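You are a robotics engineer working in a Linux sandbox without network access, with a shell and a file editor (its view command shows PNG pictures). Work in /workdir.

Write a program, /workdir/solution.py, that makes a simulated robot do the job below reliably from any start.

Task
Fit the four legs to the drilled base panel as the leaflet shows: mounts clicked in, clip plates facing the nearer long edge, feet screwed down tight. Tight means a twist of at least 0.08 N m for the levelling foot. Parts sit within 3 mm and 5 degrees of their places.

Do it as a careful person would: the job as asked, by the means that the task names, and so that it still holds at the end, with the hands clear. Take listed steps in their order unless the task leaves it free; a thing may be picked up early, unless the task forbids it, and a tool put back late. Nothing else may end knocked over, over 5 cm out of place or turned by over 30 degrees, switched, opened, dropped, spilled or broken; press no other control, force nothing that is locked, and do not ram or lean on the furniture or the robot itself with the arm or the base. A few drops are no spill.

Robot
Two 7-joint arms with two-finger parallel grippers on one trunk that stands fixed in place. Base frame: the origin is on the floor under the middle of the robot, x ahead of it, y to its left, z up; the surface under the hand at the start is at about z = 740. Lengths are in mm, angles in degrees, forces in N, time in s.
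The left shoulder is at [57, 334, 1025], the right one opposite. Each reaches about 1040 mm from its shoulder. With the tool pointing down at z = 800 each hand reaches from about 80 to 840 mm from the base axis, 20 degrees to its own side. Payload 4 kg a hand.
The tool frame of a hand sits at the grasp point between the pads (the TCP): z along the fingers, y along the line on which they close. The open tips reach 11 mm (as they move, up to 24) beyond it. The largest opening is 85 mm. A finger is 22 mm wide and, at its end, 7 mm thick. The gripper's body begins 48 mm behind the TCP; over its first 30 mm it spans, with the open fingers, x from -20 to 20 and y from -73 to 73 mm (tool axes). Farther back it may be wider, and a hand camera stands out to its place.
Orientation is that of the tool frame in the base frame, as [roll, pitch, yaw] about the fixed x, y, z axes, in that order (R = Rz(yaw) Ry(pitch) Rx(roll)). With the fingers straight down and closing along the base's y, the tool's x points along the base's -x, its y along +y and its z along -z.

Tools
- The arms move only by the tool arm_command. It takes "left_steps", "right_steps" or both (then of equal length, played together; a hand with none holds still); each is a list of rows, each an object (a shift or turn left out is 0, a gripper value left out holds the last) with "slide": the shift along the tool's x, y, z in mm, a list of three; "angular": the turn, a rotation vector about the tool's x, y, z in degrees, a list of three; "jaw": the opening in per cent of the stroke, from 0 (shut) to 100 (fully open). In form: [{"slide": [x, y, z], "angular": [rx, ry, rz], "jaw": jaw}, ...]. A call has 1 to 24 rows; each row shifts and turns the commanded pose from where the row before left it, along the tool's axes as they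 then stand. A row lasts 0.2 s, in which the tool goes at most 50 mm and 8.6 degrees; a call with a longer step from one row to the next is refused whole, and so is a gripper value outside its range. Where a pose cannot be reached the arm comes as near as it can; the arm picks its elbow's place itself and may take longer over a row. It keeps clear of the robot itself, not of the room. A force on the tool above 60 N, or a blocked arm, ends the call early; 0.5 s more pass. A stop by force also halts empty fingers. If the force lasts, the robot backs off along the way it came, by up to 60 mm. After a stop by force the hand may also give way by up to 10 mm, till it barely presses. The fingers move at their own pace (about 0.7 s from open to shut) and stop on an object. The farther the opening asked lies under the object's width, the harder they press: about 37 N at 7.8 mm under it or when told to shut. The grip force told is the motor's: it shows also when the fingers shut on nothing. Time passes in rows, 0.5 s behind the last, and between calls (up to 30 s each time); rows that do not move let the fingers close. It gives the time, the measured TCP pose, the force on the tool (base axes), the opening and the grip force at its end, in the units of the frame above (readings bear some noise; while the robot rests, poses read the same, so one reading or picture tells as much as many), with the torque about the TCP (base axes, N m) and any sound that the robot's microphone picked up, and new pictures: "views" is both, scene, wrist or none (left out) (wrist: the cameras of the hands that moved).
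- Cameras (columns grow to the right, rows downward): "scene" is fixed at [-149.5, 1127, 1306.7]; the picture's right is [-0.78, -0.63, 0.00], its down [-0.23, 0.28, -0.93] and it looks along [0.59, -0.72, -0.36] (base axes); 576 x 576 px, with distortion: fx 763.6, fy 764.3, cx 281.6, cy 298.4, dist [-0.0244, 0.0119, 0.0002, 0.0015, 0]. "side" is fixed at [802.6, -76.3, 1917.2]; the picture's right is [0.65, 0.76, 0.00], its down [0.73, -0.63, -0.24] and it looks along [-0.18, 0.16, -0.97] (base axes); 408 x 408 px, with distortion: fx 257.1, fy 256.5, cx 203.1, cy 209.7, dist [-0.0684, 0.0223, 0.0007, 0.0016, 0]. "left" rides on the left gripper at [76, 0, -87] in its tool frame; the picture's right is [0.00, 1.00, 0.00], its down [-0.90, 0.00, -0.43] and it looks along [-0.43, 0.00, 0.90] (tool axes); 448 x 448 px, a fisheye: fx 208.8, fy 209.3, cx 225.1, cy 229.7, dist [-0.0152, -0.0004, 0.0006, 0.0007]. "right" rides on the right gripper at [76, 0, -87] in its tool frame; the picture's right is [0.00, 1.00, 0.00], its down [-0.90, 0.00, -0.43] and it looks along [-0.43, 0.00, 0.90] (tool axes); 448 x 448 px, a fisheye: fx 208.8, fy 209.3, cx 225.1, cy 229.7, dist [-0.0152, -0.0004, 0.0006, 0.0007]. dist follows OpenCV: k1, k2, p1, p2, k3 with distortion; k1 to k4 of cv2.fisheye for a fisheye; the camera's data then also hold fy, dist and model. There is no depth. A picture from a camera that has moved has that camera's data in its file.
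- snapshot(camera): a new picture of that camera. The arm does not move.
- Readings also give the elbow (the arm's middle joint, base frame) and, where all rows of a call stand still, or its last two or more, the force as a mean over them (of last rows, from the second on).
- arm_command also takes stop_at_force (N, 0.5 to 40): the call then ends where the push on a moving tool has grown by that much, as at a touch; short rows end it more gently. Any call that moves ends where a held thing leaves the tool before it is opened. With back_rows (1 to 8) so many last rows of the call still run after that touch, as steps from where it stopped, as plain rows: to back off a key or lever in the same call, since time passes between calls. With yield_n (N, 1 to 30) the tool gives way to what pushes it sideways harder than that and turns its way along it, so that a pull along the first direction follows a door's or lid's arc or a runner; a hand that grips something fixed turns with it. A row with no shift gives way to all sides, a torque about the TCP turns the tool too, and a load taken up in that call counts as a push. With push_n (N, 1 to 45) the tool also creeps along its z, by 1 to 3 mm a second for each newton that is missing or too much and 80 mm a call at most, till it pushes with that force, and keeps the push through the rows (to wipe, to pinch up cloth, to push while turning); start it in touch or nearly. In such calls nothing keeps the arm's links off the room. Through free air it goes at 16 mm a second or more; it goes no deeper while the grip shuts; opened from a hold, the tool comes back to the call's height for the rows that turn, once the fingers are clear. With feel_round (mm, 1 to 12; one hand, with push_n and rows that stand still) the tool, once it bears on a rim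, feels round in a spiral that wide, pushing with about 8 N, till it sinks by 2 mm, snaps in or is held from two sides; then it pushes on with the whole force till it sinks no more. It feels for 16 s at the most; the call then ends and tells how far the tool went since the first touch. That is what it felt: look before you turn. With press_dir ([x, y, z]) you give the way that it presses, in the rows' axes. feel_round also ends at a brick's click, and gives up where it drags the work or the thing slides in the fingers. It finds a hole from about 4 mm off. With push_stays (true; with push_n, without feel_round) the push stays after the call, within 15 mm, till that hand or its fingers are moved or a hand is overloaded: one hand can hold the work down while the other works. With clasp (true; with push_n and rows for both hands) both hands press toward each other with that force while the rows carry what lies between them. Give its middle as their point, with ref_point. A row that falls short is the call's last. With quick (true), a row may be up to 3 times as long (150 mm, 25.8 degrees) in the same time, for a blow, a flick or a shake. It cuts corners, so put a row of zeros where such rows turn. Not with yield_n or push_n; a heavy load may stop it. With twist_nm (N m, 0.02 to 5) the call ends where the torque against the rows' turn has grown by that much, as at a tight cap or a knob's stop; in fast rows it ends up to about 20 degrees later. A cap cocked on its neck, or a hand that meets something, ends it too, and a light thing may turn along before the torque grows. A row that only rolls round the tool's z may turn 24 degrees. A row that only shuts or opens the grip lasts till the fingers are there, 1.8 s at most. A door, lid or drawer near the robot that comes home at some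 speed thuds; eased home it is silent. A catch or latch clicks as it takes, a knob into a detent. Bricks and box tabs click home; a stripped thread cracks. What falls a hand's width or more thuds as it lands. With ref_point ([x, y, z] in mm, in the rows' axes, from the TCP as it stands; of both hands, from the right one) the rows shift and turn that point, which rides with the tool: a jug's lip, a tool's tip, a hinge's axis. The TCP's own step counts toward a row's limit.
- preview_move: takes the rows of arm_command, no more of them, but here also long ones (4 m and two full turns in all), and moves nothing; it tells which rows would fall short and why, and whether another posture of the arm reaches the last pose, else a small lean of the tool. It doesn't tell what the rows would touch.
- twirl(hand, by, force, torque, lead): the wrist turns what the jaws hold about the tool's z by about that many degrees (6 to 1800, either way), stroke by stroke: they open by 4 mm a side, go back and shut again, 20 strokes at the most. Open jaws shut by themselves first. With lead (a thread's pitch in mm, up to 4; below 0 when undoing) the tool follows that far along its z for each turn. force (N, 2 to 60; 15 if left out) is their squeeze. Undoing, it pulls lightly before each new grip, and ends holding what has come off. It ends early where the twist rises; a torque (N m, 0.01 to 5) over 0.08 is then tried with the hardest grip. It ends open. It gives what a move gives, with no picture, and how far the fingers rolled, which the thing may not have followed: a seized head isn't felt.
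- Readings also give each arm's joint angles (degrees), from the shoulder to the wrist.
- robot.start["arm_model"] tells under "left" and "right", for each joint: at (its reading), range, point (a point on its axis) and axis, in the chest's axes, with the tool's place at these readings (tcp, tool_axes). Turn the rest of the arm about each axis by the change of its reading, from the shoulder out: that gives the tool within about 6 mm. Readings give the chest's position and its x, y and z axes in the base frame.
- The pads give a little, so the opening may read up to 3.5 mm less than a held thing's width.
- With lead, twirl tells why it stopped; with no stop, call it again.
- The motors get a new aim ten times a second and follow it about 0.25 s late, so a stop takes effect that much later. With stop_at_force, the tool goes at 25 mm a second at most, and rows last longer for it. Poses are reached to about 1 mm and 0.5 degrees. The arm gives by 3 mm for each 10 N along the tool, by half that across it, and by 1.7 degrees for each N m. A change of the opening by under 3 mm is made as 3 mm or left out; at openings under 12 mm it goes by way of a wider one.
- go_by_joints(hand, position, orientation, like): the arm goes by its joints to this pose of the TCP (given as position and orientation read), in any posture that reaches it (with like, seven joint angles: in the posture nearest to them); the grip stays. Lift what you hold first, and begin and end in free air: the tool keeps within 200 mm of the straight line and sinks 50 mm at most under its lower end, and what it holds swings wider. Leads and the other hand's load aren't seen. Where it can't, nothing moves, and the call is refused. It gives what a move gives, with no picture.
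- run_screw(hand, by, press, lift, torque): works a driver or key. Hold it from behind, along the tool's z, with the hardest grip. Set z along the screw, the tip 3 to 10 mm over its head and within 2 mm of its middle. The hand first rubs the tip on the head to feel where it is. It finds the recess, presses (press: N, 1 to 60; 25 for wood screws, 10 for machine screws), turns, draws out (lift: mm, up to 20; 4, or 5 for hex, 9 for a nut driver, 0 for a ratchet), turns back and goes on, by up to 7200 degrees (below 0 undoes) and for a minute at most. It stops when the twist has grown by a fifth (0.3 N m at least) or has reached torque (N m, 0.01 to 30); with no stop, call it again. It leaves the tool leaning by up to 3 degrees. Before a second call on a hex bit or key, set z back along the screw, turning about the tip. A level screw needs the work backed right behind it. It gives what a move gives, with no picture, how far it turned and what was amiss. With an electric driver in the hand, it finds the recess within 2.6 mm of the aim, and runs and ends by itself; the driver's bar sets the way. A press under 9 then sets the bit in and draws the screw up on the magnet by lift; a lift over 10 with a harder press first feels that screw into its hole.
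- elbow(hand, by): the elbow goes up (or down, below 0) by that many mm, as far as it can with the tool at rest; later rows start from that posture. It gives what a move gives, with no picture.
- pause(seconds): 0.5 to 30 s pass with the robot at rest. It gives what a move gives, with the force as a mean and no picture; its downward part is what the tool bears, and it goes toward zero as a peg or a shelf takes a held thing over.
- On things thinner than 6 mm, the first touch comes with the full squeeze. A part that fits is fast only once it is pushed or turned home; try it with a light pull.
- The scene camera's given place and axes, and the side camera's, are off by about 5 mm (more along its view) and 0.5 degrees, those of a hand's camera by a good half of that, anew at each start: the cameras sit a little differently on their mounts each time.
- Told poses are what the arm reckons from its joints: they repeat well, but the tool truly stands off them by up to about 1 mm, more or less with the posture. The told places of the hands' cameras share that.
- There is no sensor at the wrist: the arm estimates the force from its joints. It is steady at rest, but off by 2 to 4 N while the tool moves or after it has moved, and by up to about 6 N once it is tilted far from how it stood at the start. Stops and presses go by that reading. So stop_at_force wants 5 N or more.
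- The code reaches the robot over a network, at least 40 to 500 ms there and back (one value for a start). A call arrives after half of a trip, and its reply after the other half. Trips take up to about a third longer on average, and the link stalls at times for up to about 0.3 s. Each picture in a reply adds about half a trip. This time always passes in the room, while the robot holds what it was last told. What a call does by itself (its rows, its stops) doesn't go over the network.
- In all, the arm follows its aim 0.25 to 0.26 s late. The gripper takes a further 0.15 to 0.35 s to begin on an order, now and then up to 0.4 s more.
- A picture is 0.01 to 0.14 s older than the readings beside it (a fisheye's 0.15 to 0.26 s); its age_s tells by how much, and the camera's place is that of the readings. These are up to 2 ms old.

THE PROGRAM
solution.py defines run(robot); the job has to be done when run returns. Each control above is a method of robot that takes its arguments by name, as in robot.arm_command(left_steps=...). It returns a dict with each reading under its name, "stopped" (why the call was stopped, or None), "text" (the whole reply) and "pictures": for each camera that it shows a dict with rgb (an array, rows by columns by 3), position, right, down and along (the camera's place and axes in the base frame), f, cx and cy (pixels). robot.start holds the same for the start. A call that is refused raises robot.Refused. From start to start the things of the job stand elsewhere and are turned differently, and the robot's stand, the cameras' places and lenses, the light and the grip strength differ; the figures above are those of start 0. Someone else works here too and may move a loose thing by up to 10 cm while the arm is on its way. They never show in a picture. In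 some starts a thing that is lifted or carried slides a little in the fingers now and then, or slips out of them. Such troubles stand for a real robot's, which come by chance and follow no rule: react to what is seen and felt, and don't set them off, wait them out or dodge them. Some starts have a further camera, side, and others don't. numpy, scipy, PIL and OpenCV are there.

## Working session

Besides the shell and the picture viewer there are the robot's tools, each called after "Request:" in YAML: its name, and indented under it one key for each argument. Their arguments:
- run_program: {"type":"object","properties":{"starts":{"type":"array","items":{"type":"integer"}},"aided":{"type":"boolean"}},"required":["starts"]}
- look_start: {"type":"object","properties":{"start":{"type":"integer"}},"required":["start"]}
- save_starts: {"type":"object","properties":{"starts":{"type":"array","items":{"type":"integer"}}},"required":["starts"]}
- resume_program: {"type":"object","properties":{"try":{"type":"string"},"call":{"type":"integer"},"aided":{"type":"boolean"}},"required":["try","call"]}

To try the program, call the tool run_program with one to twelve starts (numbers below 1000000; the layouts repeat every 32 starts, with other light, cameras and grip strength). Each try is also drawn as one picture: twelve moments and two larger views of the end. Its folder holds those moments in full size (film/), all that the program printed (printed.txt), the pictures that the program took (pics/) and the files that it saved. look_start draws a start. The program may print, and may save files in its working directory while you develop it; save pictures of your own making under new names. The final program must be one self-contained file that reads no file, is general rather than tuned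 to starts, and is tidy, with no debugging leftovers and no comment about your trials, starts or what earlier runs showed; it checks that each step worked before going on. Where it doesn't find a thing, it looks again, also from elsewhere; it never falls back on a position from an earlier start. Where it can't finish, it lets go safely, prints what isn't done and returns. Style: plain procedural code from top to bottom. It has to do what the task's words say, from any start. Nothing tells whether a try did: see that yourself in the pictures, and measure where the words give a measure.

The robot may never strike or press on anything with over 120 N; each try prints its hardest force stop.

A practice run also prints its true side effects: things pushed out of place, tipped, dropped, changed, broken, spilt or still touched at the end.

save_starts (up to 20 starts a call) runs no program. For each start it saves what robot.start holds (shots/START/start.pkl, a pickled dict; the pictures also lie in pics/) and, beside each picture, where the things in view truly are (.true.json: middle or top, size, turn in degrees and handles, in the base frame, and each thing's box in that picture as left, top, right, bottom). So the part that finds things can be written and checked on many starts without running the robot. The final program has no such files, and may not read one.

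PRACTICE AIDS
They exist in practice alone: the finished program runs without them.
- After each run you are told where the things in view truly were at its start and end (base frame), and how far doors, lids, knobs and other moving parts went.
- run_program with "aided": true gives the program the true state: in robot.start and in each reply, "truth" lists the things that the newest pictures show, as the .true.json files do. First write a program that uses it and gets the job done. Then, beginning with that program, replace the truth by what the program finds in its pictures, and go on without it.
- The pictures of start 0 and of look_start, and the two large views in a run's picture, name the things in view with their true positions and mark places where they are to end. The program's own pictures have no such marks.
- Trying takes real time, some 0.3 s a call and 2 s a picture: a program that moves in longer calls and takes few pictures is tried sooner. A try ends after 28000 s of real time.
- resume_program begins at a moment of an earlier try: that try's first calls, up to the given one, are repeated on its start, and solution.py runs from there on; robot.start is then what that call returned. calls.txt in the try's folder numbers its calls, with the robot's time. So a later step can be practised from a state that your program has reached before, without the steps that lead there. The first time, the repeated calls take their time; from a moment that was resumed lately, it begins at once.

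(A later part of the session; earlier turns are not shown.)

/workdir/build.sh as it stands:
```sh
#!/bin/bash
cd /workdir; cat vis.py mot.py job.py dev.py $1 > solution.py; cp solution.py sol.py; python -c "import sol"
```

```bash
cd /workdir && cat job.py dev.py
```

```text
# ---------------------------------------------------------------- choosing a grip

# Width between the pads, height of the point gripped, how far the tips go past it, and the lowest they may come.
GRIPS = {"mount": (43, 25, 10, 14), "tube": (34, 65, 13, 1.5), "clip": (42.5, 8, 6, 1.5), "foot": (53.5, 22, 13, 1.5)}
# Height of a part's base over the panel where it first meets its seat, and where it is home.
SEATS = {"mount": (0, -9), "tube": (25, 5.5), "clip": (90.5, 25), "foot": (90.5, 74)}


def grips(kind, T, pitches):
    """Tool poses, in the part's frame, that grip it across its axis, each with a cost."""
    width, height, depth, lowest = GRIPS[kind]
    for azimuth in (0, 180, -12, 12, 168, 192) if kind == "clip" else range(0, 360, 15):
        for pitch in pitches:
            centre = frame((0, 0, height), turn((0, 0, azimuth)) @ turn((0, pitch, 0)) @ DOWN)
            axes = (T @ centre)[2, :3]
            if axes[2] > -0.55 or abs(axes[1]) > 0.2:
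                continue
            for beyond in np.arange(depth, 2, -1.0):
                tips = apply(centre, [(x, y * (width / 2 + 7), beyond) for x in (-11, 11) for y in (-1, 1)])
                over = apply(T, tips)
                if tips[:, 2].min() > lowest and np.min(over[:, 2] - ground(bench["panel"], over)) > 1.2:
                    askew = kind != "foot" and azimuth % 90 != 0
                    yield centre @ frame((0, 0, beyond - finger_tip(width))), 1.5 * askew + 0.3 * (depth - beyond)
                    break


def crowding(solids, T, cloud):
    room = clearance(solids + HAND_BACK, T, cloud)
    return 30 / (room + 2) if room > -0.5 else np.inf


def plan(hand, thing, pitches, goals, cost_at):
    """The cheapest way for the hand to take the thing to one of the goals; cost_at(goal, grip) prices that end."""
    kind, T, cloud = thing["kind"], thing["T"], obstacles([thing])
    starts, best = [], {"cost": np.inf}
    for grip, cost in grips(kind, T, pitches):
        cost += strain(hand, T @ grip) + pitch_of(grip) * (0.4 if max(pitches) < 20 else 0.02)
        if cost < np.inf:
            extra, opening = min((crowding(hand_solids(round(GRIPS[kind][0] + more)), T @ grip, cloud) + 20 / more, more) for more in (10, 20))
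            starts.append((cost + extra, grip, GRIPS[kind][0] + opening))
    for cost, grip, opening in sorted(starts, key=lambda s: s[0])[:60]:
        for goal in goals if cost < best["cost"] else ():
            total = cost + cost_at(goal, grip)
            if total < best["cost"]:
                best = {"cost": total, "hand": hand, "thing": thing, "grip": grip, "opening": opening, "goal": goal}
    return best


def pitch_of(grip):
    return 180 - lean(grip)


def seat_of(leg, kind):
    return leg["place"] @ upright(0, 0, SEATS[kind][1], {"mount": 90, "clip": leg["facing"]}.get(kind, 0))


def over_seat(kind, goal, height):
    """The pose of a part this far above where it first meets its seat."""
    return raised(goal, SEATS[kind][0] - SEATS[kind][1] + height)


def beside_seat(kind, goal, grip):
    """The tool pose from which the camera sees both the part in the hand and, straight below it, its seat."""
    tool = over_seat(kind, goal, 20) @ grip
    return frame(-70 * unit(tool[:3, 0] * (1, 1, 0))) @ tool


def plan_fitting(leg, thing):
    hand, kind = leg["hand"], thing["kind"]
    fingers = hand_solids(round(GRIPS[kind][0] + 12))
    cloud = obstacles([thing] + [t for t in things if t.get("leg") is leg])
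    cloud = cloud[np.linalg.norm(cloud[:, :2] - leg["place"][:2, 3], axis=1) < 230]

    def cost_at(goal, grip):
        beside = beside_seat(kind, goal, grip)
        cost = strain(hand, over_seat(kind, goal, 4) @ grip, 20 if kind == "foot" else 0) + strain(hand, beside, 25) / 3
        if cost == np.inf or kind == "foot":
            return cost
        return cost + crowding(fingers, goal @ grip, cloud) + crowding(fingers + [load_solid(kind, np.linalg.inv(grip))], beside, cloud)
    goals = [seat_of(leg, kind) @ upright(0, 0, 0, yaw) for yaw in range(0, 360, PARTS[kind]["period"])]
    return plan(hand, thing, (0,) if kind == "foot" else (0, -5, 5, -10, 10), goals, cost_at)


def staging_places(hand, kind, but=()):
    """Upright poses for a part on the free middle of the panel, best first."""
    cloud, panel = obstacles(but), upright(*optics[hand]["panel"])
    places = [panel @ frame((x, SIDE[hand] * y, 0)) for x in (-30, 30, -85) for y in (20, -30)]
    return sorted(places, key=lambda T: -min(np.linalg.norm(cloud[:, :2] - T[:2, 3], axis=1).min(), 85))


def plan_staging(hand, thing):
    place = staging_places(hand, thing["kind"], [thing])[0]
    cloud, fingers = obstacles([thing]), hand_solids(round(GRIPS[thing["kind"]][0] + 12))
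    cloud = cloud[np.linalg.norm(cloud[:, :2] - place[:2, 3], axis=1) < 260]

    def cost_at(goal, grip):
        cost = strain(hand, goal @ grip)
        return cost if cost == np.inf else cost + crowding(fingers, goal @ grip, cloud)
    goals = [place @ upright(0, 0, 0, yaw) for yaw in range(0, 360, 30)]
    return plan(hand, thing, range(-55, 56, 5), goals, cost_at)

# ---------------------------------------------------------------- handling a part

def fit_turned(kind, T, cams, spread, others, yaws):
    """The best of the fits that begin with the part turned by each of these angles about its own axis."""
    return max((fit_part(kind, T @ upright(0, 0, 0, yaw), cams, spread, others) for yaw in yaws), key=lambda fit: fit[1])


def pick_up(robot, move_plan):
    """Grips the planned thing after a close look at it; gives its pose in the tool frame."""
    hand, thing, grip = move_plan["hand"], move_plan["thing"], move_plan["grip"]
    kind = thing["kind"]
    width, height = GRIPS[kind][:2]
    rise = max(TABLE + 145 - (thing["T"] @ grip)[2, 3], 45)
    take_over(robot, hand)
    travel(robot, hand, raised(thing["T"] @ grip, rise))
    cam = look(robot, hand)
    T, quality = fit_part(kind, thing["T"], [cam], (5, 5, 0.3, 0.1, 0.1, 5), neighbours(thing["T"][:3, 3], [thing]))
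    log('shot', hand, 'pick', cam, (kind, thing["T"], T, quality))
    way = np.linspace(T[:3, 3], move_plan["goal"][:3, 3], 4)
    if quality < 0.55 or np.linalg.norm(T[:3, 3] - thing["T"][:3, 3]) > 8 or has_changed(cam, way):
        raise Trouble("things are not where they were")
    thing["T"] = T
    set_jaws(robot, hand, move_plan["opening"])
    move(robot, hand, raised(T @ grip, rise - 10))
    if move(robot, hand, T @ grip, step=10, stop_at_force=12):
        raise Trouble("the fingers met something on the way to the " + kind)
    set_jaws(robot, hand, 0)
    things[:] = [t for t in things if t is not thing]
    if abs(state[hand + "_finger_gap"] - width + 1) > 4:
        raise Trouble("the fingers did not close on the " + kind)
    hold = np.linalg.inv(tool_pose(hand)) @ T
    return frame((0, -apply(hold, (0, 0, height))[1], 0)) @ hold


def measure_hold(kind, hold, cam):
    """The part's pose in the tool frame as the hand's camera sees it."""
    T = cam["tool"] @ hold
    yaws = (0, -22, 22, 45) if kind == "tube" else (0,)
    T, quality = fit_turned(kind, T, [cam], (2.5, 2.5, 0.7, 1, 1, 8), neighbours(T[:3, 3]), yaws)
    log('hold', kind, hold, np.linalg.inv(cam["tool"]) @ T, quality)
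    return np.linalg.inv(cam["tool"]) @ T


def tool_for(hand, goal, hold):
    """The tool pose that puts the part held at the goal."""
    tool = within_reach(hand, goal @ np.linalg.inv(hold))
    return frame(goal[:3, 3] - (tool @ hold)[:3, 3]) @ tool


def let_go(robot, hand, kind):
    """Opens the fingers a little and draws them straight up."""
    set_jaws(robot, hand, GRIPS[kind][0] + 12)
    T = tool_pose(hand)
    move(robot, hand, raised(T, max(TABLE + 150 - T[2, 3], 40)), step=15)
    set_jaws(robot, hand, 85)


def stage(robot, move_plan):
    """Stands a part upright on the middle of the panel, where it can be gripped from above."""
    hand, kind, goal = move_plan["hand"], move_plan["thing"]["kind"], move_plan["goal"]
    hold = pick_up(robot, move_plan)
    travel(robot, hand, tool_for(hand, raised(goal, 15), hold), load_solid(kind, hold))
    cam = look(robot, hand)
    log('shot', hand, 'stage', cam, (kind, hold))
    measure_hold(kind, hold, cam)
    move(robot, hand, tool_for(hand, raised(goal, -2), hold), step=2, stop_at_force=6)
    T = tool_pose(hand) @ hold
    let_go(robot, hand, kind)
    things.append({"kind": kind, "T": upright(*T[:2, 3], goal[2, 3], heading(T))})


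def choose(robot, leg, kind, legs):
    """A plan for taking a part of this kind to the leg; one that is out of reach or toppled is staged first."""
    hand = leg["hand"]
    wanted = sum(other["hand"] == hand and kind not in other["fitted"] for other in legs)
    for _ in range(3):
        loose = sorted((t for t in things if t["kind"] == kind and not t.get("leg")), key=lambda t: -SIDE[hand] * t["T"][1, 3])
        direct = [plan_fitting(leg, t) for t in loose[:wanted] if lean(t["T"]) < 10]
        best = min(direct, key=lambda p: p["cost"], default={"cost": np.inf})
        log('plan', 'direct', best)
        if best["cost"] < 45:
            return best
        best = min((plan_staging(h, t) for t in loose[:wanted] for h in SIDE), key=lambda p: p["cost"], default=best)
        log('plan', 'staging', best)
        if best["cost"] == np.inf:
            break
        stage(robot, best)
    raise Trouble("no %s was found that can be gripped" % kind)

# ---------------------------------------------------------------- fitting a part

def locate_seat(leg, kind, cam):
    """Moves the leg's place to where the picture shows what takes this part: holes, socket or tube mouth."""
    place = leg["place"]
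    if kind == "mount":
        holes = apply(place, PEGS)
        spots = find_spots(cam, place[:2, 3], (40, 50), place[2, 3], 0.25)[0]
        shifts = [s - h for h in holes for s in spots if np.linalg.norm(s - h) < 7]
        shift, seen = np.mean(shifts or [np.zeros(3)], 0), len(shifts) >= 3
        log('seat', kind, shift, len(shifts))
    else:
        below = "mount" if kind == "tube" else "tube"
        T, quality = fit_part(below, seat_of(leg, below), [cam], (3, 3, 0.3, 0.05, 0.05, 0.5), outline=below == "mount")
        shift, seen = T[:3, 3] - place[:3, 3], quality > 0.5
        log('seat', kind, shift, quality)
    if not seen:
        raise Trouble("the seat for the %s was not seen" % kind)
    leg["place"] = frame((shift[0], shift[1], 0)) @ place


def height_of(leg, hold):
    """How high over the panel the base of the part in the hand is."""
    log('height', (tool_pose(leg["hand"]) @ hold), leg["place"])
    return (tool_pose(leg["hand"]) @ hold)[2, 3] - leg["place"][2, 3]


def enter(robot, leg, kind, hold):
    """Lowers the part into its seat with a light push, and feels round for the way in if it bears on the rim."""
    hand, (entry, home) = leg["hand"], SEATS[kind]
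    press(robot, hand, 7, [{}] * 6)
    if height_of(leg, hold) > entry - 1.3 and kind == "tube":
        press(robot, hand, 7, [{"angular": [0, 0, 2 * way]} for way in [1] * 4 + [-1] * 8 + [1] * 4])
    if height_of(leg, hold) > entry - 1.3:
        press(robot, hand, 12, [{}] * 4, feel_round=3)
    if height_of(leg, hold) > entry - 1.3:
        raise Trouble("the %s did not go into its seat" % kind)


def push_home(robot, leg, kind, hold):
    for force in (20, 32, 45) if kind == "mount" else (8, 12, 20):
        press(robot, leg["hand"], force, [{}] * (22 if kind == "clip" and force == 8 else 8))
        if height_of(leg, hold) < SEATS[kind][1] + 2 and (kind != "mount" or "snap" in state["text"] or force == 45):
            return
    raise Trouble("the %s did not go home" % kind)


def screw_down(robot, leg, hold):
    for _ in range(4):
        reply = note(robot.twirl(hand=leg["hand"], by=720, force=20, torque=0.15, lead=4))
        log('play', leg["hand"], reply, 'twirl')
        height_of(leg, hold)
        if reply["stopped"] and "twist" in reply["stopped"]:
            return
    raise Trouble("the foot did not come tight")


def fit_to_leg(robot, leg, kind, legs):
    move_plan = choose(robot, leg, kind, legs)
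    hand, hold = leg["hand"], pick_up(robot, move_plan)
    travel(robot, hand, beside_seat(kind, move_plan["goal"], np.linalg.inv(hold)), load_solid(kind, hold))
    cam = look(robot, hand)
    log('shot', hand, 'aim', cam, (kind, hold, leg["place"]))
    hold = measure_hold(kind, hold, cam)
    locate_seat(leg, kind, cam)
    goal, held = seat_of(leg, kind), tool_pose(hand) @ hold
    twist = heading(held) - heading(goal)
    goal = goal @ upright(0, 0, 0, twist if kind == "foot" else twist - wrap(twist, PARTS[kind]["period"]))
    move(robot, hand, tool_for(hand, over_seat(kind, goal, 15), hold))
    move(robot, hand, tool_for(hand, over_seat(kind, goal, 3), hold), step=5, stop_at_force=8)
    height_of(leg, hold)
    enter(robot, leg, kind, hold)
    if kind == "foot":
        screw_down(robot, leg, hold)
    else:
        push_home(robot, leg, kind, hold)
    let_go(robot, hand, kind)
    cam = look(robot, hand)
    log('shot', hand, 'check', cam, (kind, goal))
    things.append({"kind": kind, "T": goal, "leg": leg})
    leg["fitted"].append(kind)


def recover(robot, hand):
    """Frees the hand after a mishap and looks at the table anew."""
    T = tool_pose(hand)
    set_jaws(robot, hand, min(gap_of(hand) + 14, 85))
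    move(robot, hand, raised(T, max(TABLE + 150 - T[2, 3], 20)), step=15)
    survey(robot, hand)

# ---------------------------------------------------------------- the job

def run(robot):
    note(robot.start)
    log('start', robot)
    explore(robot)
    legs = []
    for hand, index in (("left", 1), ("left", 3), ("right", 0), ("right", 2)):
        legs.append({"name": ("near " if index < 2 else "far ") + hand, "hand": hand, "fitted": [],
                     "place": leg_places(optics[hand]["panel"])[index], "facing": 180 if index < 2 else 0})
    for kind in ("mount", "tube", "clip", "foot"):
        legs.reverse()
        for leg in legs:
            for attempt in range(4):
                try:
                    log('step', kind, leg["name"], attempt)
                    fit_to_leg(robot, leg, kind, legs)
                    break
                except Trouble as trouble:
                    print("%s leg, %s: %s" % (leg["name"], kind, trouble))
                    recover(robot, leg["hand"])
            else:
                log('end')
                return
    for hand in SIDE:
        park(robot, hand)
    log('end')

# ---- dev
import pickle, time, traceback, os
np.set_printoptions(precision=2, suppress=True, linewidth=200)
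LOG=[]; OUT=[]
def show(T): return f"{T[:3,3].round(1).tolist()} y{heading(T):.1f} t{np.degrees(T[:2,2]).round(1).tolist()}"
def say(*a):
    line=f"{state.get('time',0):6.1f} "+' '.join(str(x) for x in a)
    with open('trace.txt','a') as f: f.write(line+'\n')
def log(what,*a):
    if what=='start':
        robot=a[0]; snap0=robot.snapshot
        def snapshot(**k):
            r=snap0(**k); state['truth']=r.get('truth'); return r
        try: robot.snapshot=snapshot
        except Exception as e: say('no hook',e)
        state['wall']=time.time()
    elif what=='play':
        h,r,o=a
        extra=[l for l in r['text'].split('\n') if not l.startswith(('left_','right_','time','chest','left j','right j','truth'))]
        if o or r['stopped'] or extra:
            o={k:v for k,v in o.items() if k!='press_dir'} if isinstance(o,dict) else o
            say('   ',h[0],o,state[h+'_position'],state[h+'_orientation'],'F',state[h+'_wrist_force'],'gap',state[h+'_finger_gap'],'q4',state[h+'_joint angles'][3],'q7',state[h+'_joint angles'][6],[e[:110] for e in extra])
    elif what=='shot':
        h,tag,cam,info=a
        LOG.append(dict({k:v for k,v in cam.items() if k not in('tones','T','eye')},hand=h,tag=tag,info=info,time=state['time'],truth=state.get('truth'),things=[dict(kind=t['kind'],T=t['T'],leg=bool(t.get('leg'))) for t in things]))
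        if tag=='pick': say(f'#{len(LOG)-1} pick',info[0],show(info[1]),'->',show(info[2]),round(info[3],2))
        elif tag!='station': say(f'#{len(LOG)-1}',tag)
    elif what=='seed':
        t=a[2]
        if t is None or bench and things: say('  seed',a[0],round(float(a[1]),2),t and (t['kind'],show(t['T']),round(t['quality'],2),round(t['share'],2)))
    elif what=='things': say('things',len(a[0]),[(t['kind'][0],int(t['T'][0,3]),int(t['T'][1,3]))+((round(lean(t['T'])),) if lean(t['T'])>5 else ()) for t in a[0] if not t.get('leg')])
    elif what=='plan':
        p=a[1]; say('plan',a[0],round(p['cost'],1),*((p['hand'],show(p['thing']['T']),'pitch',round(pitch_of(p['grip'])),'open',p['opening'],'pick',waypoint(p['hand'],p['thing']['T']@p['grip']).round(),'goal',waypoint(p['hand'],p['goal']@p['grip']).round()) if 'grip' in p else ()))
    elif what=='hold':
        F=frame(rotation=DOWN); say('hold',a[0],show(F@a[1]),'->',show(F@a[2]),round(a[3],2))
    elif what=='height': say('  at',show(np.linalg.inv(a[1])@a[0]))
    elif what=='gone': say('gone',a[0]['kind'],show(a[0]['T']),a[1])
    elif what=='travel':
        if a[2]<11: say('travel tight',*a)
    elif what=='end':
        pickle.dump(dict(log=LOG,optics=optics,bench=bench),open('log.pkl','wb')); say('end wall',round(time.time()-state['wall']))
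    else: say(what,*a)
_print=print
def print(*a,**k):
    if "wall" in state: say("PRINT",*a)
    _print(*a,**k)
_run=run
def run(robot):
    try: _run(robot)
    except Exception:
        print(traceback.format_exc()[-900:]); log('end')
```

```bash
cd /workdir && ./build.sh && echo built
```

```text
built
```

Request:
run_program:
  starts: [0,1,5,12,17,23]
  aided: true

```text
start 0: the program ran to its end; ended at 388 s after 156 calls; force stops 0; side effects: none; picture: runs/010_start0/film.png
truly, at the start (base frame, mm): leg tube middle [746.0, 508.0, 782.0], turned -77.0 degrees; kickboard clip middle [472.0, 449.0, 748.0], turned -113.0 degrees; leg tube middle [789.0, -480.0, 782.0], turned -68.0 degrees; kickboard clip middle [484.0, -354.0, 748.0], turned -98.0 degrees; leg tube middle [703.0, 283.0, 782.0], turned -8.0 degrees; kickboard clip middle [624.0, 424.0, 748.0], turned 88.0 degrees; leg tube middle [697.0, -253.0, 782.0], turned -13.0 degrees; kickboard clip middle [581.0, -355.0, 748.0], turned 111.0 degrees; leg mount middle [465.0, 292.0, 757.0], turned -177.0 degrees; levelling foot middle [716.0, 403.0, 755.0], turned 165.0 degrees; leg mount middle [482.0, -257.0, 757.0], turned -60.0 degrees; levelling foot middle [556.0, -448.0, 755.0], turned -114.0 degrees; leg mount middle [577.0, 311.0, 757.0], turned -119.0 degrees; levelling foot middle [866.0, 255.0, 755.0], turned -106.0 degrees; leg mount middle [592.0, -258.0, 757.0], turned 81.0 degrees; levelling foot middle [672.0, -357.0, 755.0], turned -117.0 degrees
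truly, at the end (base frame, mm): leg tube middle [746.0, 508.0, 782.0], turned -77.0 degrees; kickboard clip middle [472.0, 449.0, 748.0], turned -113.0 degrees; leg tube middle [789.0, -480.0, 782.0], turned -68.0 degrees; kickboard clip middle [484.0, -354.0, 748.0], turned -98.0 degrees; leg tube middle [703.0, 283.0, 782.0], turned -8.0 degrees; kickboard clip middle [624.0, 424.0, 748.0], turned 88.0 degrees; leg tube middle [697.0, -253.0, 782.0], turned -13.0 degrees; kickboard clip middle [581.0, -355.0, 748.0], turned 111.0 degrees; leg mount middle [693.0, 180.0, 764.0], turned -90.0 degrees; levelling foot middle [716.0, 403.0, 755.0], turned 165.0 degrees; leg mount middle [516.0, -130.0, 764.0], turned 90.0 degrees; levelling foot middle [556.0, -448.0, 755.0], turned -114.0 degrees; leg mount middle [577.0, 311.0, 757.0], turned -119.0 degrees; levelling foot middle [866.0, 255.0, 755.0], turned -106.0 degrees; leg mount middle [692.0, -130.0, 764.0], turned 90.0 degrees; levelling foot middle [672.0, -357.0, 755.0], turned -117.0 degrees
far left leg, mount: the mount did not go home
far left leg, mount: things are not where they were
far left leg, mount: things are not where they were
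far left leg, mount: things are not where they were

start 1: the program ran to its end; ended at 414 s after 206 calls; force stops 0; side effects: none; picture: runs/010_start1/film.png
truly, at the start (base frame, mm): leg tube middle [587.0, 579.0, 782.0], turned 141.0 degrees; kickboard clip middle [476.0, 541.0, 748.0], turned -165.0 degrees; leg tube middle [719.0, -244.0, 782.0], turned 178.0 degrees; kickboard clip middle [575.0, -389.0, 748.0], turned -77.0 degrees; leg tube middle [774.0, 447.0, 782.0], turned -169.0 degrees; kickboard clip middle [651.0, 510.0, 748.0], turned 73.0 degrees; leg tube middle [463.0, -433.0, 782.0], turned -118.0 degrees; kickboard clip middle [610.0, -301.0, 748.0], turned -73.0 degrees; leg mount middle [466.0, 368.0, 757.0], turned -64.0 degrees; levelling foot middle [678.0, 399.0, 755.0], turned 91.0 degrees; leg mount middle [483.0, -209.0, 757.0], turned -123.0 degrees; levelling foot middle [691.0, -423.0, 755.0], turned 34.0 degrees; leg mount middle [579.0, 382.0, 757.0], turned -157.0 degrees; levelling foot middle [858.0, 513.0, 755.0], turned -85.0 degrees; leg mount middle [643.0, -197.0, 757.0], turned -44.0 degrees; levelling foot middle [858.0, -254.0, 755.0], turned 120.0 degrees
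truly, at the end (base frame, mm): leg tube middle [620.0, 397.0, 757.0], turned 40.0 degrees; kickboard clip middle [476.0, 541.0, 748.0], turned -165.0 degrees; leg tube middle [719.0, -244.0, 782.0], turned 178.0 degrees; kickboard clip middle [575.0, -389.0, 748.0], turned -77.0 degrees; leg tube middle [518.0, 230.0, 804.0], turned 179.0 degrees; kickboard clip middle [651.0, 510.0, 748.0], turned 73.0 degrees; leg tube middle [463.0, -433.0, 782.0], turned -118.0 degrees; kickboard clip middle [610.0, -301.0, 748.0], turned -73.0 degrees; leg mount middle [518.0, 230.0, 764.0], turned -90.0 degrees; levelling foot middle [678.0, 400.0, 755.0], turned 92.0 degrees; leg mount middle [693.0, -80.0, 764.0], turned -90.0 degrees; levelling foot middle [691.0, -423.0, 755.0], turned 34.0 degrees; leg mount middle [694.0, 230.0, 764.0], turned -90.0 degrees; levelling foot middle [858.0, 513.0, 755.0], turned -85.0 degrees; leg mount middle [517.0, -80.0, 764.0], turned -90.0 degrees; levelling foot middle [858.0, -254.0, 755.0], turned 120.0 degrees
near left leg, tube: the part slipped out of the fingers
far left leg, tube: no tube was found that can be gripped
far left leg, tube: no tube was found that can be gripped
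far left leg, tube: no tube was found that can be gripped
far left leg, tube: no tube was found that can be gripped

start 5: the program ran to its end; ended at 331 s after 130 calls; force stops 0; side effects: none; picture: runs/010_start5/film.png
truly, at the start (base frame, mm): leg tube middle [783.0, 265.0, 782.0], turned 46.0 degrees; kickboard clip middle [517.0, 443.0, 748.0], turned -22.0 degrees; leg tube middle [850.0, -373.0, 782.0], turned -71.0 degrees; kickboard clip middle [497.0, -421.0, 748.0], turned 82.0 degrees; leg tube middle [930.0, 338.0, 782.0], turned -73.0 degrees; kickboard clip middle [643.0, 351.0, 748.0], turned -73.0 degrees; leg tube middle [687.0, -282.0, 782.0], turned 152.0 degrees; kickboard clip middle [618.0, -440.0, 748.0], turned 106.0 degrees; leg mount middle [504.0, 280.0, 757.0], turned -94.0 degrees; levelling foot middle [694.0, 479.0, 755.0], turned -62.0 degrees; leg mount middle [523.0, -310.0, 757.0], turned -60.0 degrees; levelling foot middle [775.0, -306.0, 755.0], turned 7.0 degrees; leg mount middle [607.0, 258.0, 757.0], turned -81.0 degrees; levelling foot middle [850.0, 432.0, 755.0], turned 26.0 degrees; leg mount middle [617.0, -302.0, 757.0], turned -84.0 degrees; levelling foot middle [716.0, -399.0, 755.0], turned 171.0 degrees
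truly, at the end (base frame, mm): leg tube middle [783.0, 265.0, 782.0], turned 46.0 degrees; kickboard clip middle [517.0, 443.0, 748.0], turned -22.0 degrees; leg tube middle [850.0, -373.0, 782.0], turned -71.0 degrees; kickboard clip middle [497.0, -421.0, 748.0], turned 82.0 degrees; leg tube middle [930.0, 338.0, 782.0], turned -73.0 degrees; kickboard clip middle [643.0, 351.0, 748.0], turned -73.0 degrees; leg tube middle [687.0, -282.0, 782.0], turned 152.0 degrees; kickboard clip middle [618.0, -440.0, 748.0], turned 106.0 degrees; leg mount middle [504.0, 280.0, 757.0], turned -94.0 degrees; levelling foot middle [694.0, 479.0, 755.0], turned -62.0 degrees; leg mount middle [744.0, -178.0, 774.0], turned -89.0 degrees; levelling foot middle [775.0, -306.0, 755.0], turned 7.0 degrees; leg mount middle [607.0, 258.0, 757.0], turned -81.0 degrees; levelling foot middle [850.0, 432.0, 755.0], turned 26.0 degrees; leg mount middle [617.0, -302.0, 757.0], turned -84.0 degrees; levelling foot middle [716.0, -399.0, 755.0], turned 171.0 degrees
far right leg, mount: the mount did not go home
far right leg, mount: the right arm did not get to its place (stopped in row 5 (right hand): the arm was blocked; the commanded pose is now the measured one)
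far right leg, mount: things are not where they were
far right leg, mount: the right arm did not get to its place (stopped in row 5 (right hand): the arm was blocked; the commanded pose is now the measured one)

start 12: the program ran to its end; ended at 524 s after 227 calls; force stops 0; side effects: none; picture: runs/010_start12/film.png
truly, at the start (base frame, mm): leg tube middle [575.0, 395.0, 782.0], turned 94.0 degrees; kickboard clip middle [461.0, 403.0, 748.0], turned -115.0 degrees; leg tube middle [578.0, -361.0, 782.0], turned -154.0 degrees; kickboard clip middle [469.0, -376.0, 748.0], turned 76.0 degrees; leg tube middle [624.0, 300.0, 782.0], turned -56.0 degrees; kickboard clip middle [701.0, 387.0, 748.0], turned -60.0 degrees; leg tube middle [690.0, -451.0, 782.0], turned 12.0 degrees; kickboard clip middle [621.0, -262.0, 748.0], turned 34.0 degrees; leg mount middle [516.0, 311.0, 757.0], turned -15.0 degrees; levelling foot middle [511.0, 498.0, 755.0], turned -9.0 degrees; leg mount middle [513.0, -282.0, 757.0], turned -95.0 degrees; levelling foot middle [868.0, -262.0, 755.0], turned -92.0 degrees; leg mount middle [807.0, 380.0, 757.0], turned 97.0 degrees; levelling foot middle [703.0, 518.0, 755.0], turned 150.0 degrees; leg mount middle [826.0, -417.0, 757.0], turned -136.0 degrees; levelling foot middle [763.0, -287.0, 755.0], turned -96.0 degrees
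truly, at the end (base frame, mm): leg tube middle [575.0, 395.0, 782.0], turned 94.0 degrees; kickboard clip middle [461.0, 403.0, 748.0], turned -115.0 degrees; leg tube middle [578.0, -361.0, 782.0], turned -154.0 degrees; kickboard clip middle [469.0, -376.0, 748.0], turned 76.0 degrees; leg tube middle [624.0, 300.0, 782.0], turned -56.0 degrees; kickboard clip middle [701.0, 387.0, 748.0], turned -60.0 degrees; leg tube middle [690.0, -451.0, 782.0], turned 12.0 degrees; kickboard clip middle [621.0, -262.0, 748.0], turned 34.0 degrees; leg mount middle [692.0, 181.0, 764.0], turned 90.0 degrees; levelling foot middle [511.0, 498.0, 755.0], turned -9.0 degrees; leg mount middle [693.0, -129.0, 764.0], turned -90.0 degrees; levelling foot middle [868.0, -262.0, 755.0], turned -92.0 degrees; leg mount middle [575.0, 47.0, 773.0], turned 61.0 degrees; levelling foot middle [703.0, 518.0, 755.0], turned 150.0 degrees; leg mount middle [517.0, -130.0, 764.0], turned -90.0 degrees; levelling foot middle [763.0, -287.0, 755.0], turned -96.0 degrees
far left leg, mount: the mount did not go into its seat
far left leg, mount: things are not where they were
far left leg, mount: things are not where they were
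near left leg, mount: things are not where they were
near left leg, mount: things are not where they were
near left leg, mount: things are not where they were
near left leg, mount: things are not where they were

start 17: the program ran to its end; ended at 380 s after 172 calls; force stops 0; side effects: none; picture: runs/010_start17/film.png
truly, at the start (base frame, mm): leg tube middle [686.0, 321.0, 782.0], turned -65.0 degrees; kickboard clip middle [475.0, 520.0, 748.0], turned -118.0 degrees; leg tube middle [557.0, -218.0, 782.0], turned -180.0 degrees; kickboard clip middle [497.0, -356.0, 748.0], turned -180.0 degrees; leg tube middle [747.0, 463.0, 782.0], turned 29.0 degrees; kickboard clip middle [649.0, 500.0, 748.0], turned -14.0 degrees; leg tube middle [847.0, -136.0, 782.0], turned 160.0 degrees; kickboard clip middle [578.0, -284.0, 748.0], turned 89.0 degrees; leg mount middle [460.0, 346.0, 757.0], turned -68.0 degrees; levelling foot middle [672.0, 420.0, 755.0], turned 96.0 degrees; leg mount middle [459.0, -224.0, 757.0], turned 109.0 degrees; levelling foot middle [765.0, -403.0, 755.0], turned -76.0 degrees; leg mount middle [578.0, 386.0, 757.0], turned -96.0 degrees; levelling foot middle [821.0, 548.0, 755.0], turned -46.0 degrees; leg mount middle [575.0, -379.0, 757.0], turned -175.0 degrees; levelling foot middle [786.0, -237.0, 755.0], turned -161.0 degrees
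truly, at the end (base frame, mm): leg tube middle [686.0, 321.0, 782.0], turned -65.0 degrees; kickboard clip middle [475.0, 520.0, 748.0], turned -118.0 degrees; leg tube middle [557.0, -218.0, 782.0], turned -180.0 degrees; kickboard clip middle [497.0, -356.0, 748.0], turned -180.0 degrees; leg tube middle [747.0, 463.0, 782.0], turned 29.0 degrees; kickboard clip middle [649.0, 500.0, 748.0], turned -14.0 degrees; leg tube middle [847.0, -136.0, 782.0], turned 160.0 degrees; kickboard clip middle [578.0, -284.0, 748.0], turned 89.0 degrees; leg mount middle [693.0, 230.0, 764.0], turned 90.0 degrees; levelling foot middle [672.0, 420.0, 755.0], turned 96.0 degrees; leg mount middle [694.0, -80.0, 764.0], turned 90.0 degrees; levelling foot middle [765.0, -403.0, 755.0], turned -76.0 degrees; leg mount middle [517.0, 230.0, 764.0], turned -90.0 degrees; levelling foot middle [821.0, 548.0, 755.0], turned -46.0 degrees; leg mount middle [518.0, -80.0, 764.0], turned -90.0 degrees; levelling foot middle [786.0, -237.0, 755.0], turned -161.0 degrees
near left leg, tube: things are not where they were
near left leg, tube: things are not where they were
near left leg, tube: things are not where they were
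near left leg, tube: things are not where they were

start 23: the program ran to its end; ended at 1020 s after 320 calls; force stops 0; side effects: none; picture: runs/010_start23/film.png
truly, at the start (base frame, mm): leg tube middle [425.0, 227.0, 782.0], turned -130.0 degrees; kickboard clip middle [469.0, 526.0, 748.0], turned 171.0 degrees; leg tube middle [718.0, -199.0, 782.0], turned 132.0 degrees; kickboard clip middle [463.0, -291.0, 748.0], turned -96.0 degrees; leg tube middle [733.0, 410.0, 782.0], turned -140.0 degrees; kickboard clip middle [657.0, 466.0, 748.0], turned 114.0 degrees; leg tube middle [881.0, -125.0, 782.0], turned -111.0 degrees; kickboard clip middle [591.0, -281.0, 748.0], turned 117.0 degrees; leg mount middle [458.0, 424.0, 757.0], turned -53.0 degrees; levelling foot middle [742.0, 518.0, 755.0], turned 155.0 degrees; leg mount middle [462.0, -174.0, 757.0], turned 127.0 degrees; levelling foot middle [649.0, -408.0, 755.0], turned 175.0 degrees; leg mount middle [597.0, 614.0, 757.0], turned 116.0 degrees; levelling foot middle [555.0, 419.0, 755.0], turned -145.0 degrees; leg mount middle [643.0, -152.0, 757.0], turned -74.0 degrees; levelling foot middle [693.0, -295.0, 755.0], turned -136.0 degrees
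truly, at the end (base frame, mm): leg tube middle [518.0, 281.0, 804.0], turned -92.0 degrees; kickboard clip middle [512.0, 281.0, 789.0], turned -88.0 degrees; leg tube middle [516.0, -29.0, 804.0], turned 88.0 degrees; kickboard clip middle [510.0, -29.0, 789.0], turned -85.0 degrees; leg tube middle [694.0, 280.0, 804.0], turned 178.0 degrees; kickboard clip middle [700.0, 279.0, 789.0], turned 89.0 degrees; leg tube middle [692.0, -30.0, 804.0], turned 178.0 degrees; kickboard clip middle [698.0, -30.0, 789.0], turned 88.0 degrees; leg mount middle [518.0, 281.0, 764.0], turned 90.0 degrees; levelling foot middle [694.0, 280.0, 845.0], turned -55.0 degrees; leg mount middle [692.0, -30.0, 764.0], turned 90.0 degrees; levelling foot middle [692.0, -30.0, 845.0], turned -50.0 degrees; leg mount middle [694.0, 280.0, 764.0], turned 90.0 degrees; levelling foot middle [518.0, 281.0, 845.0], turned -56.0 degrees; leg mount middle [516.0, -29.0, 764.0], turned -91.0 degrees; levelling foot middle [516.0, -29.0, 845.0], turned 58.0 degrees
```

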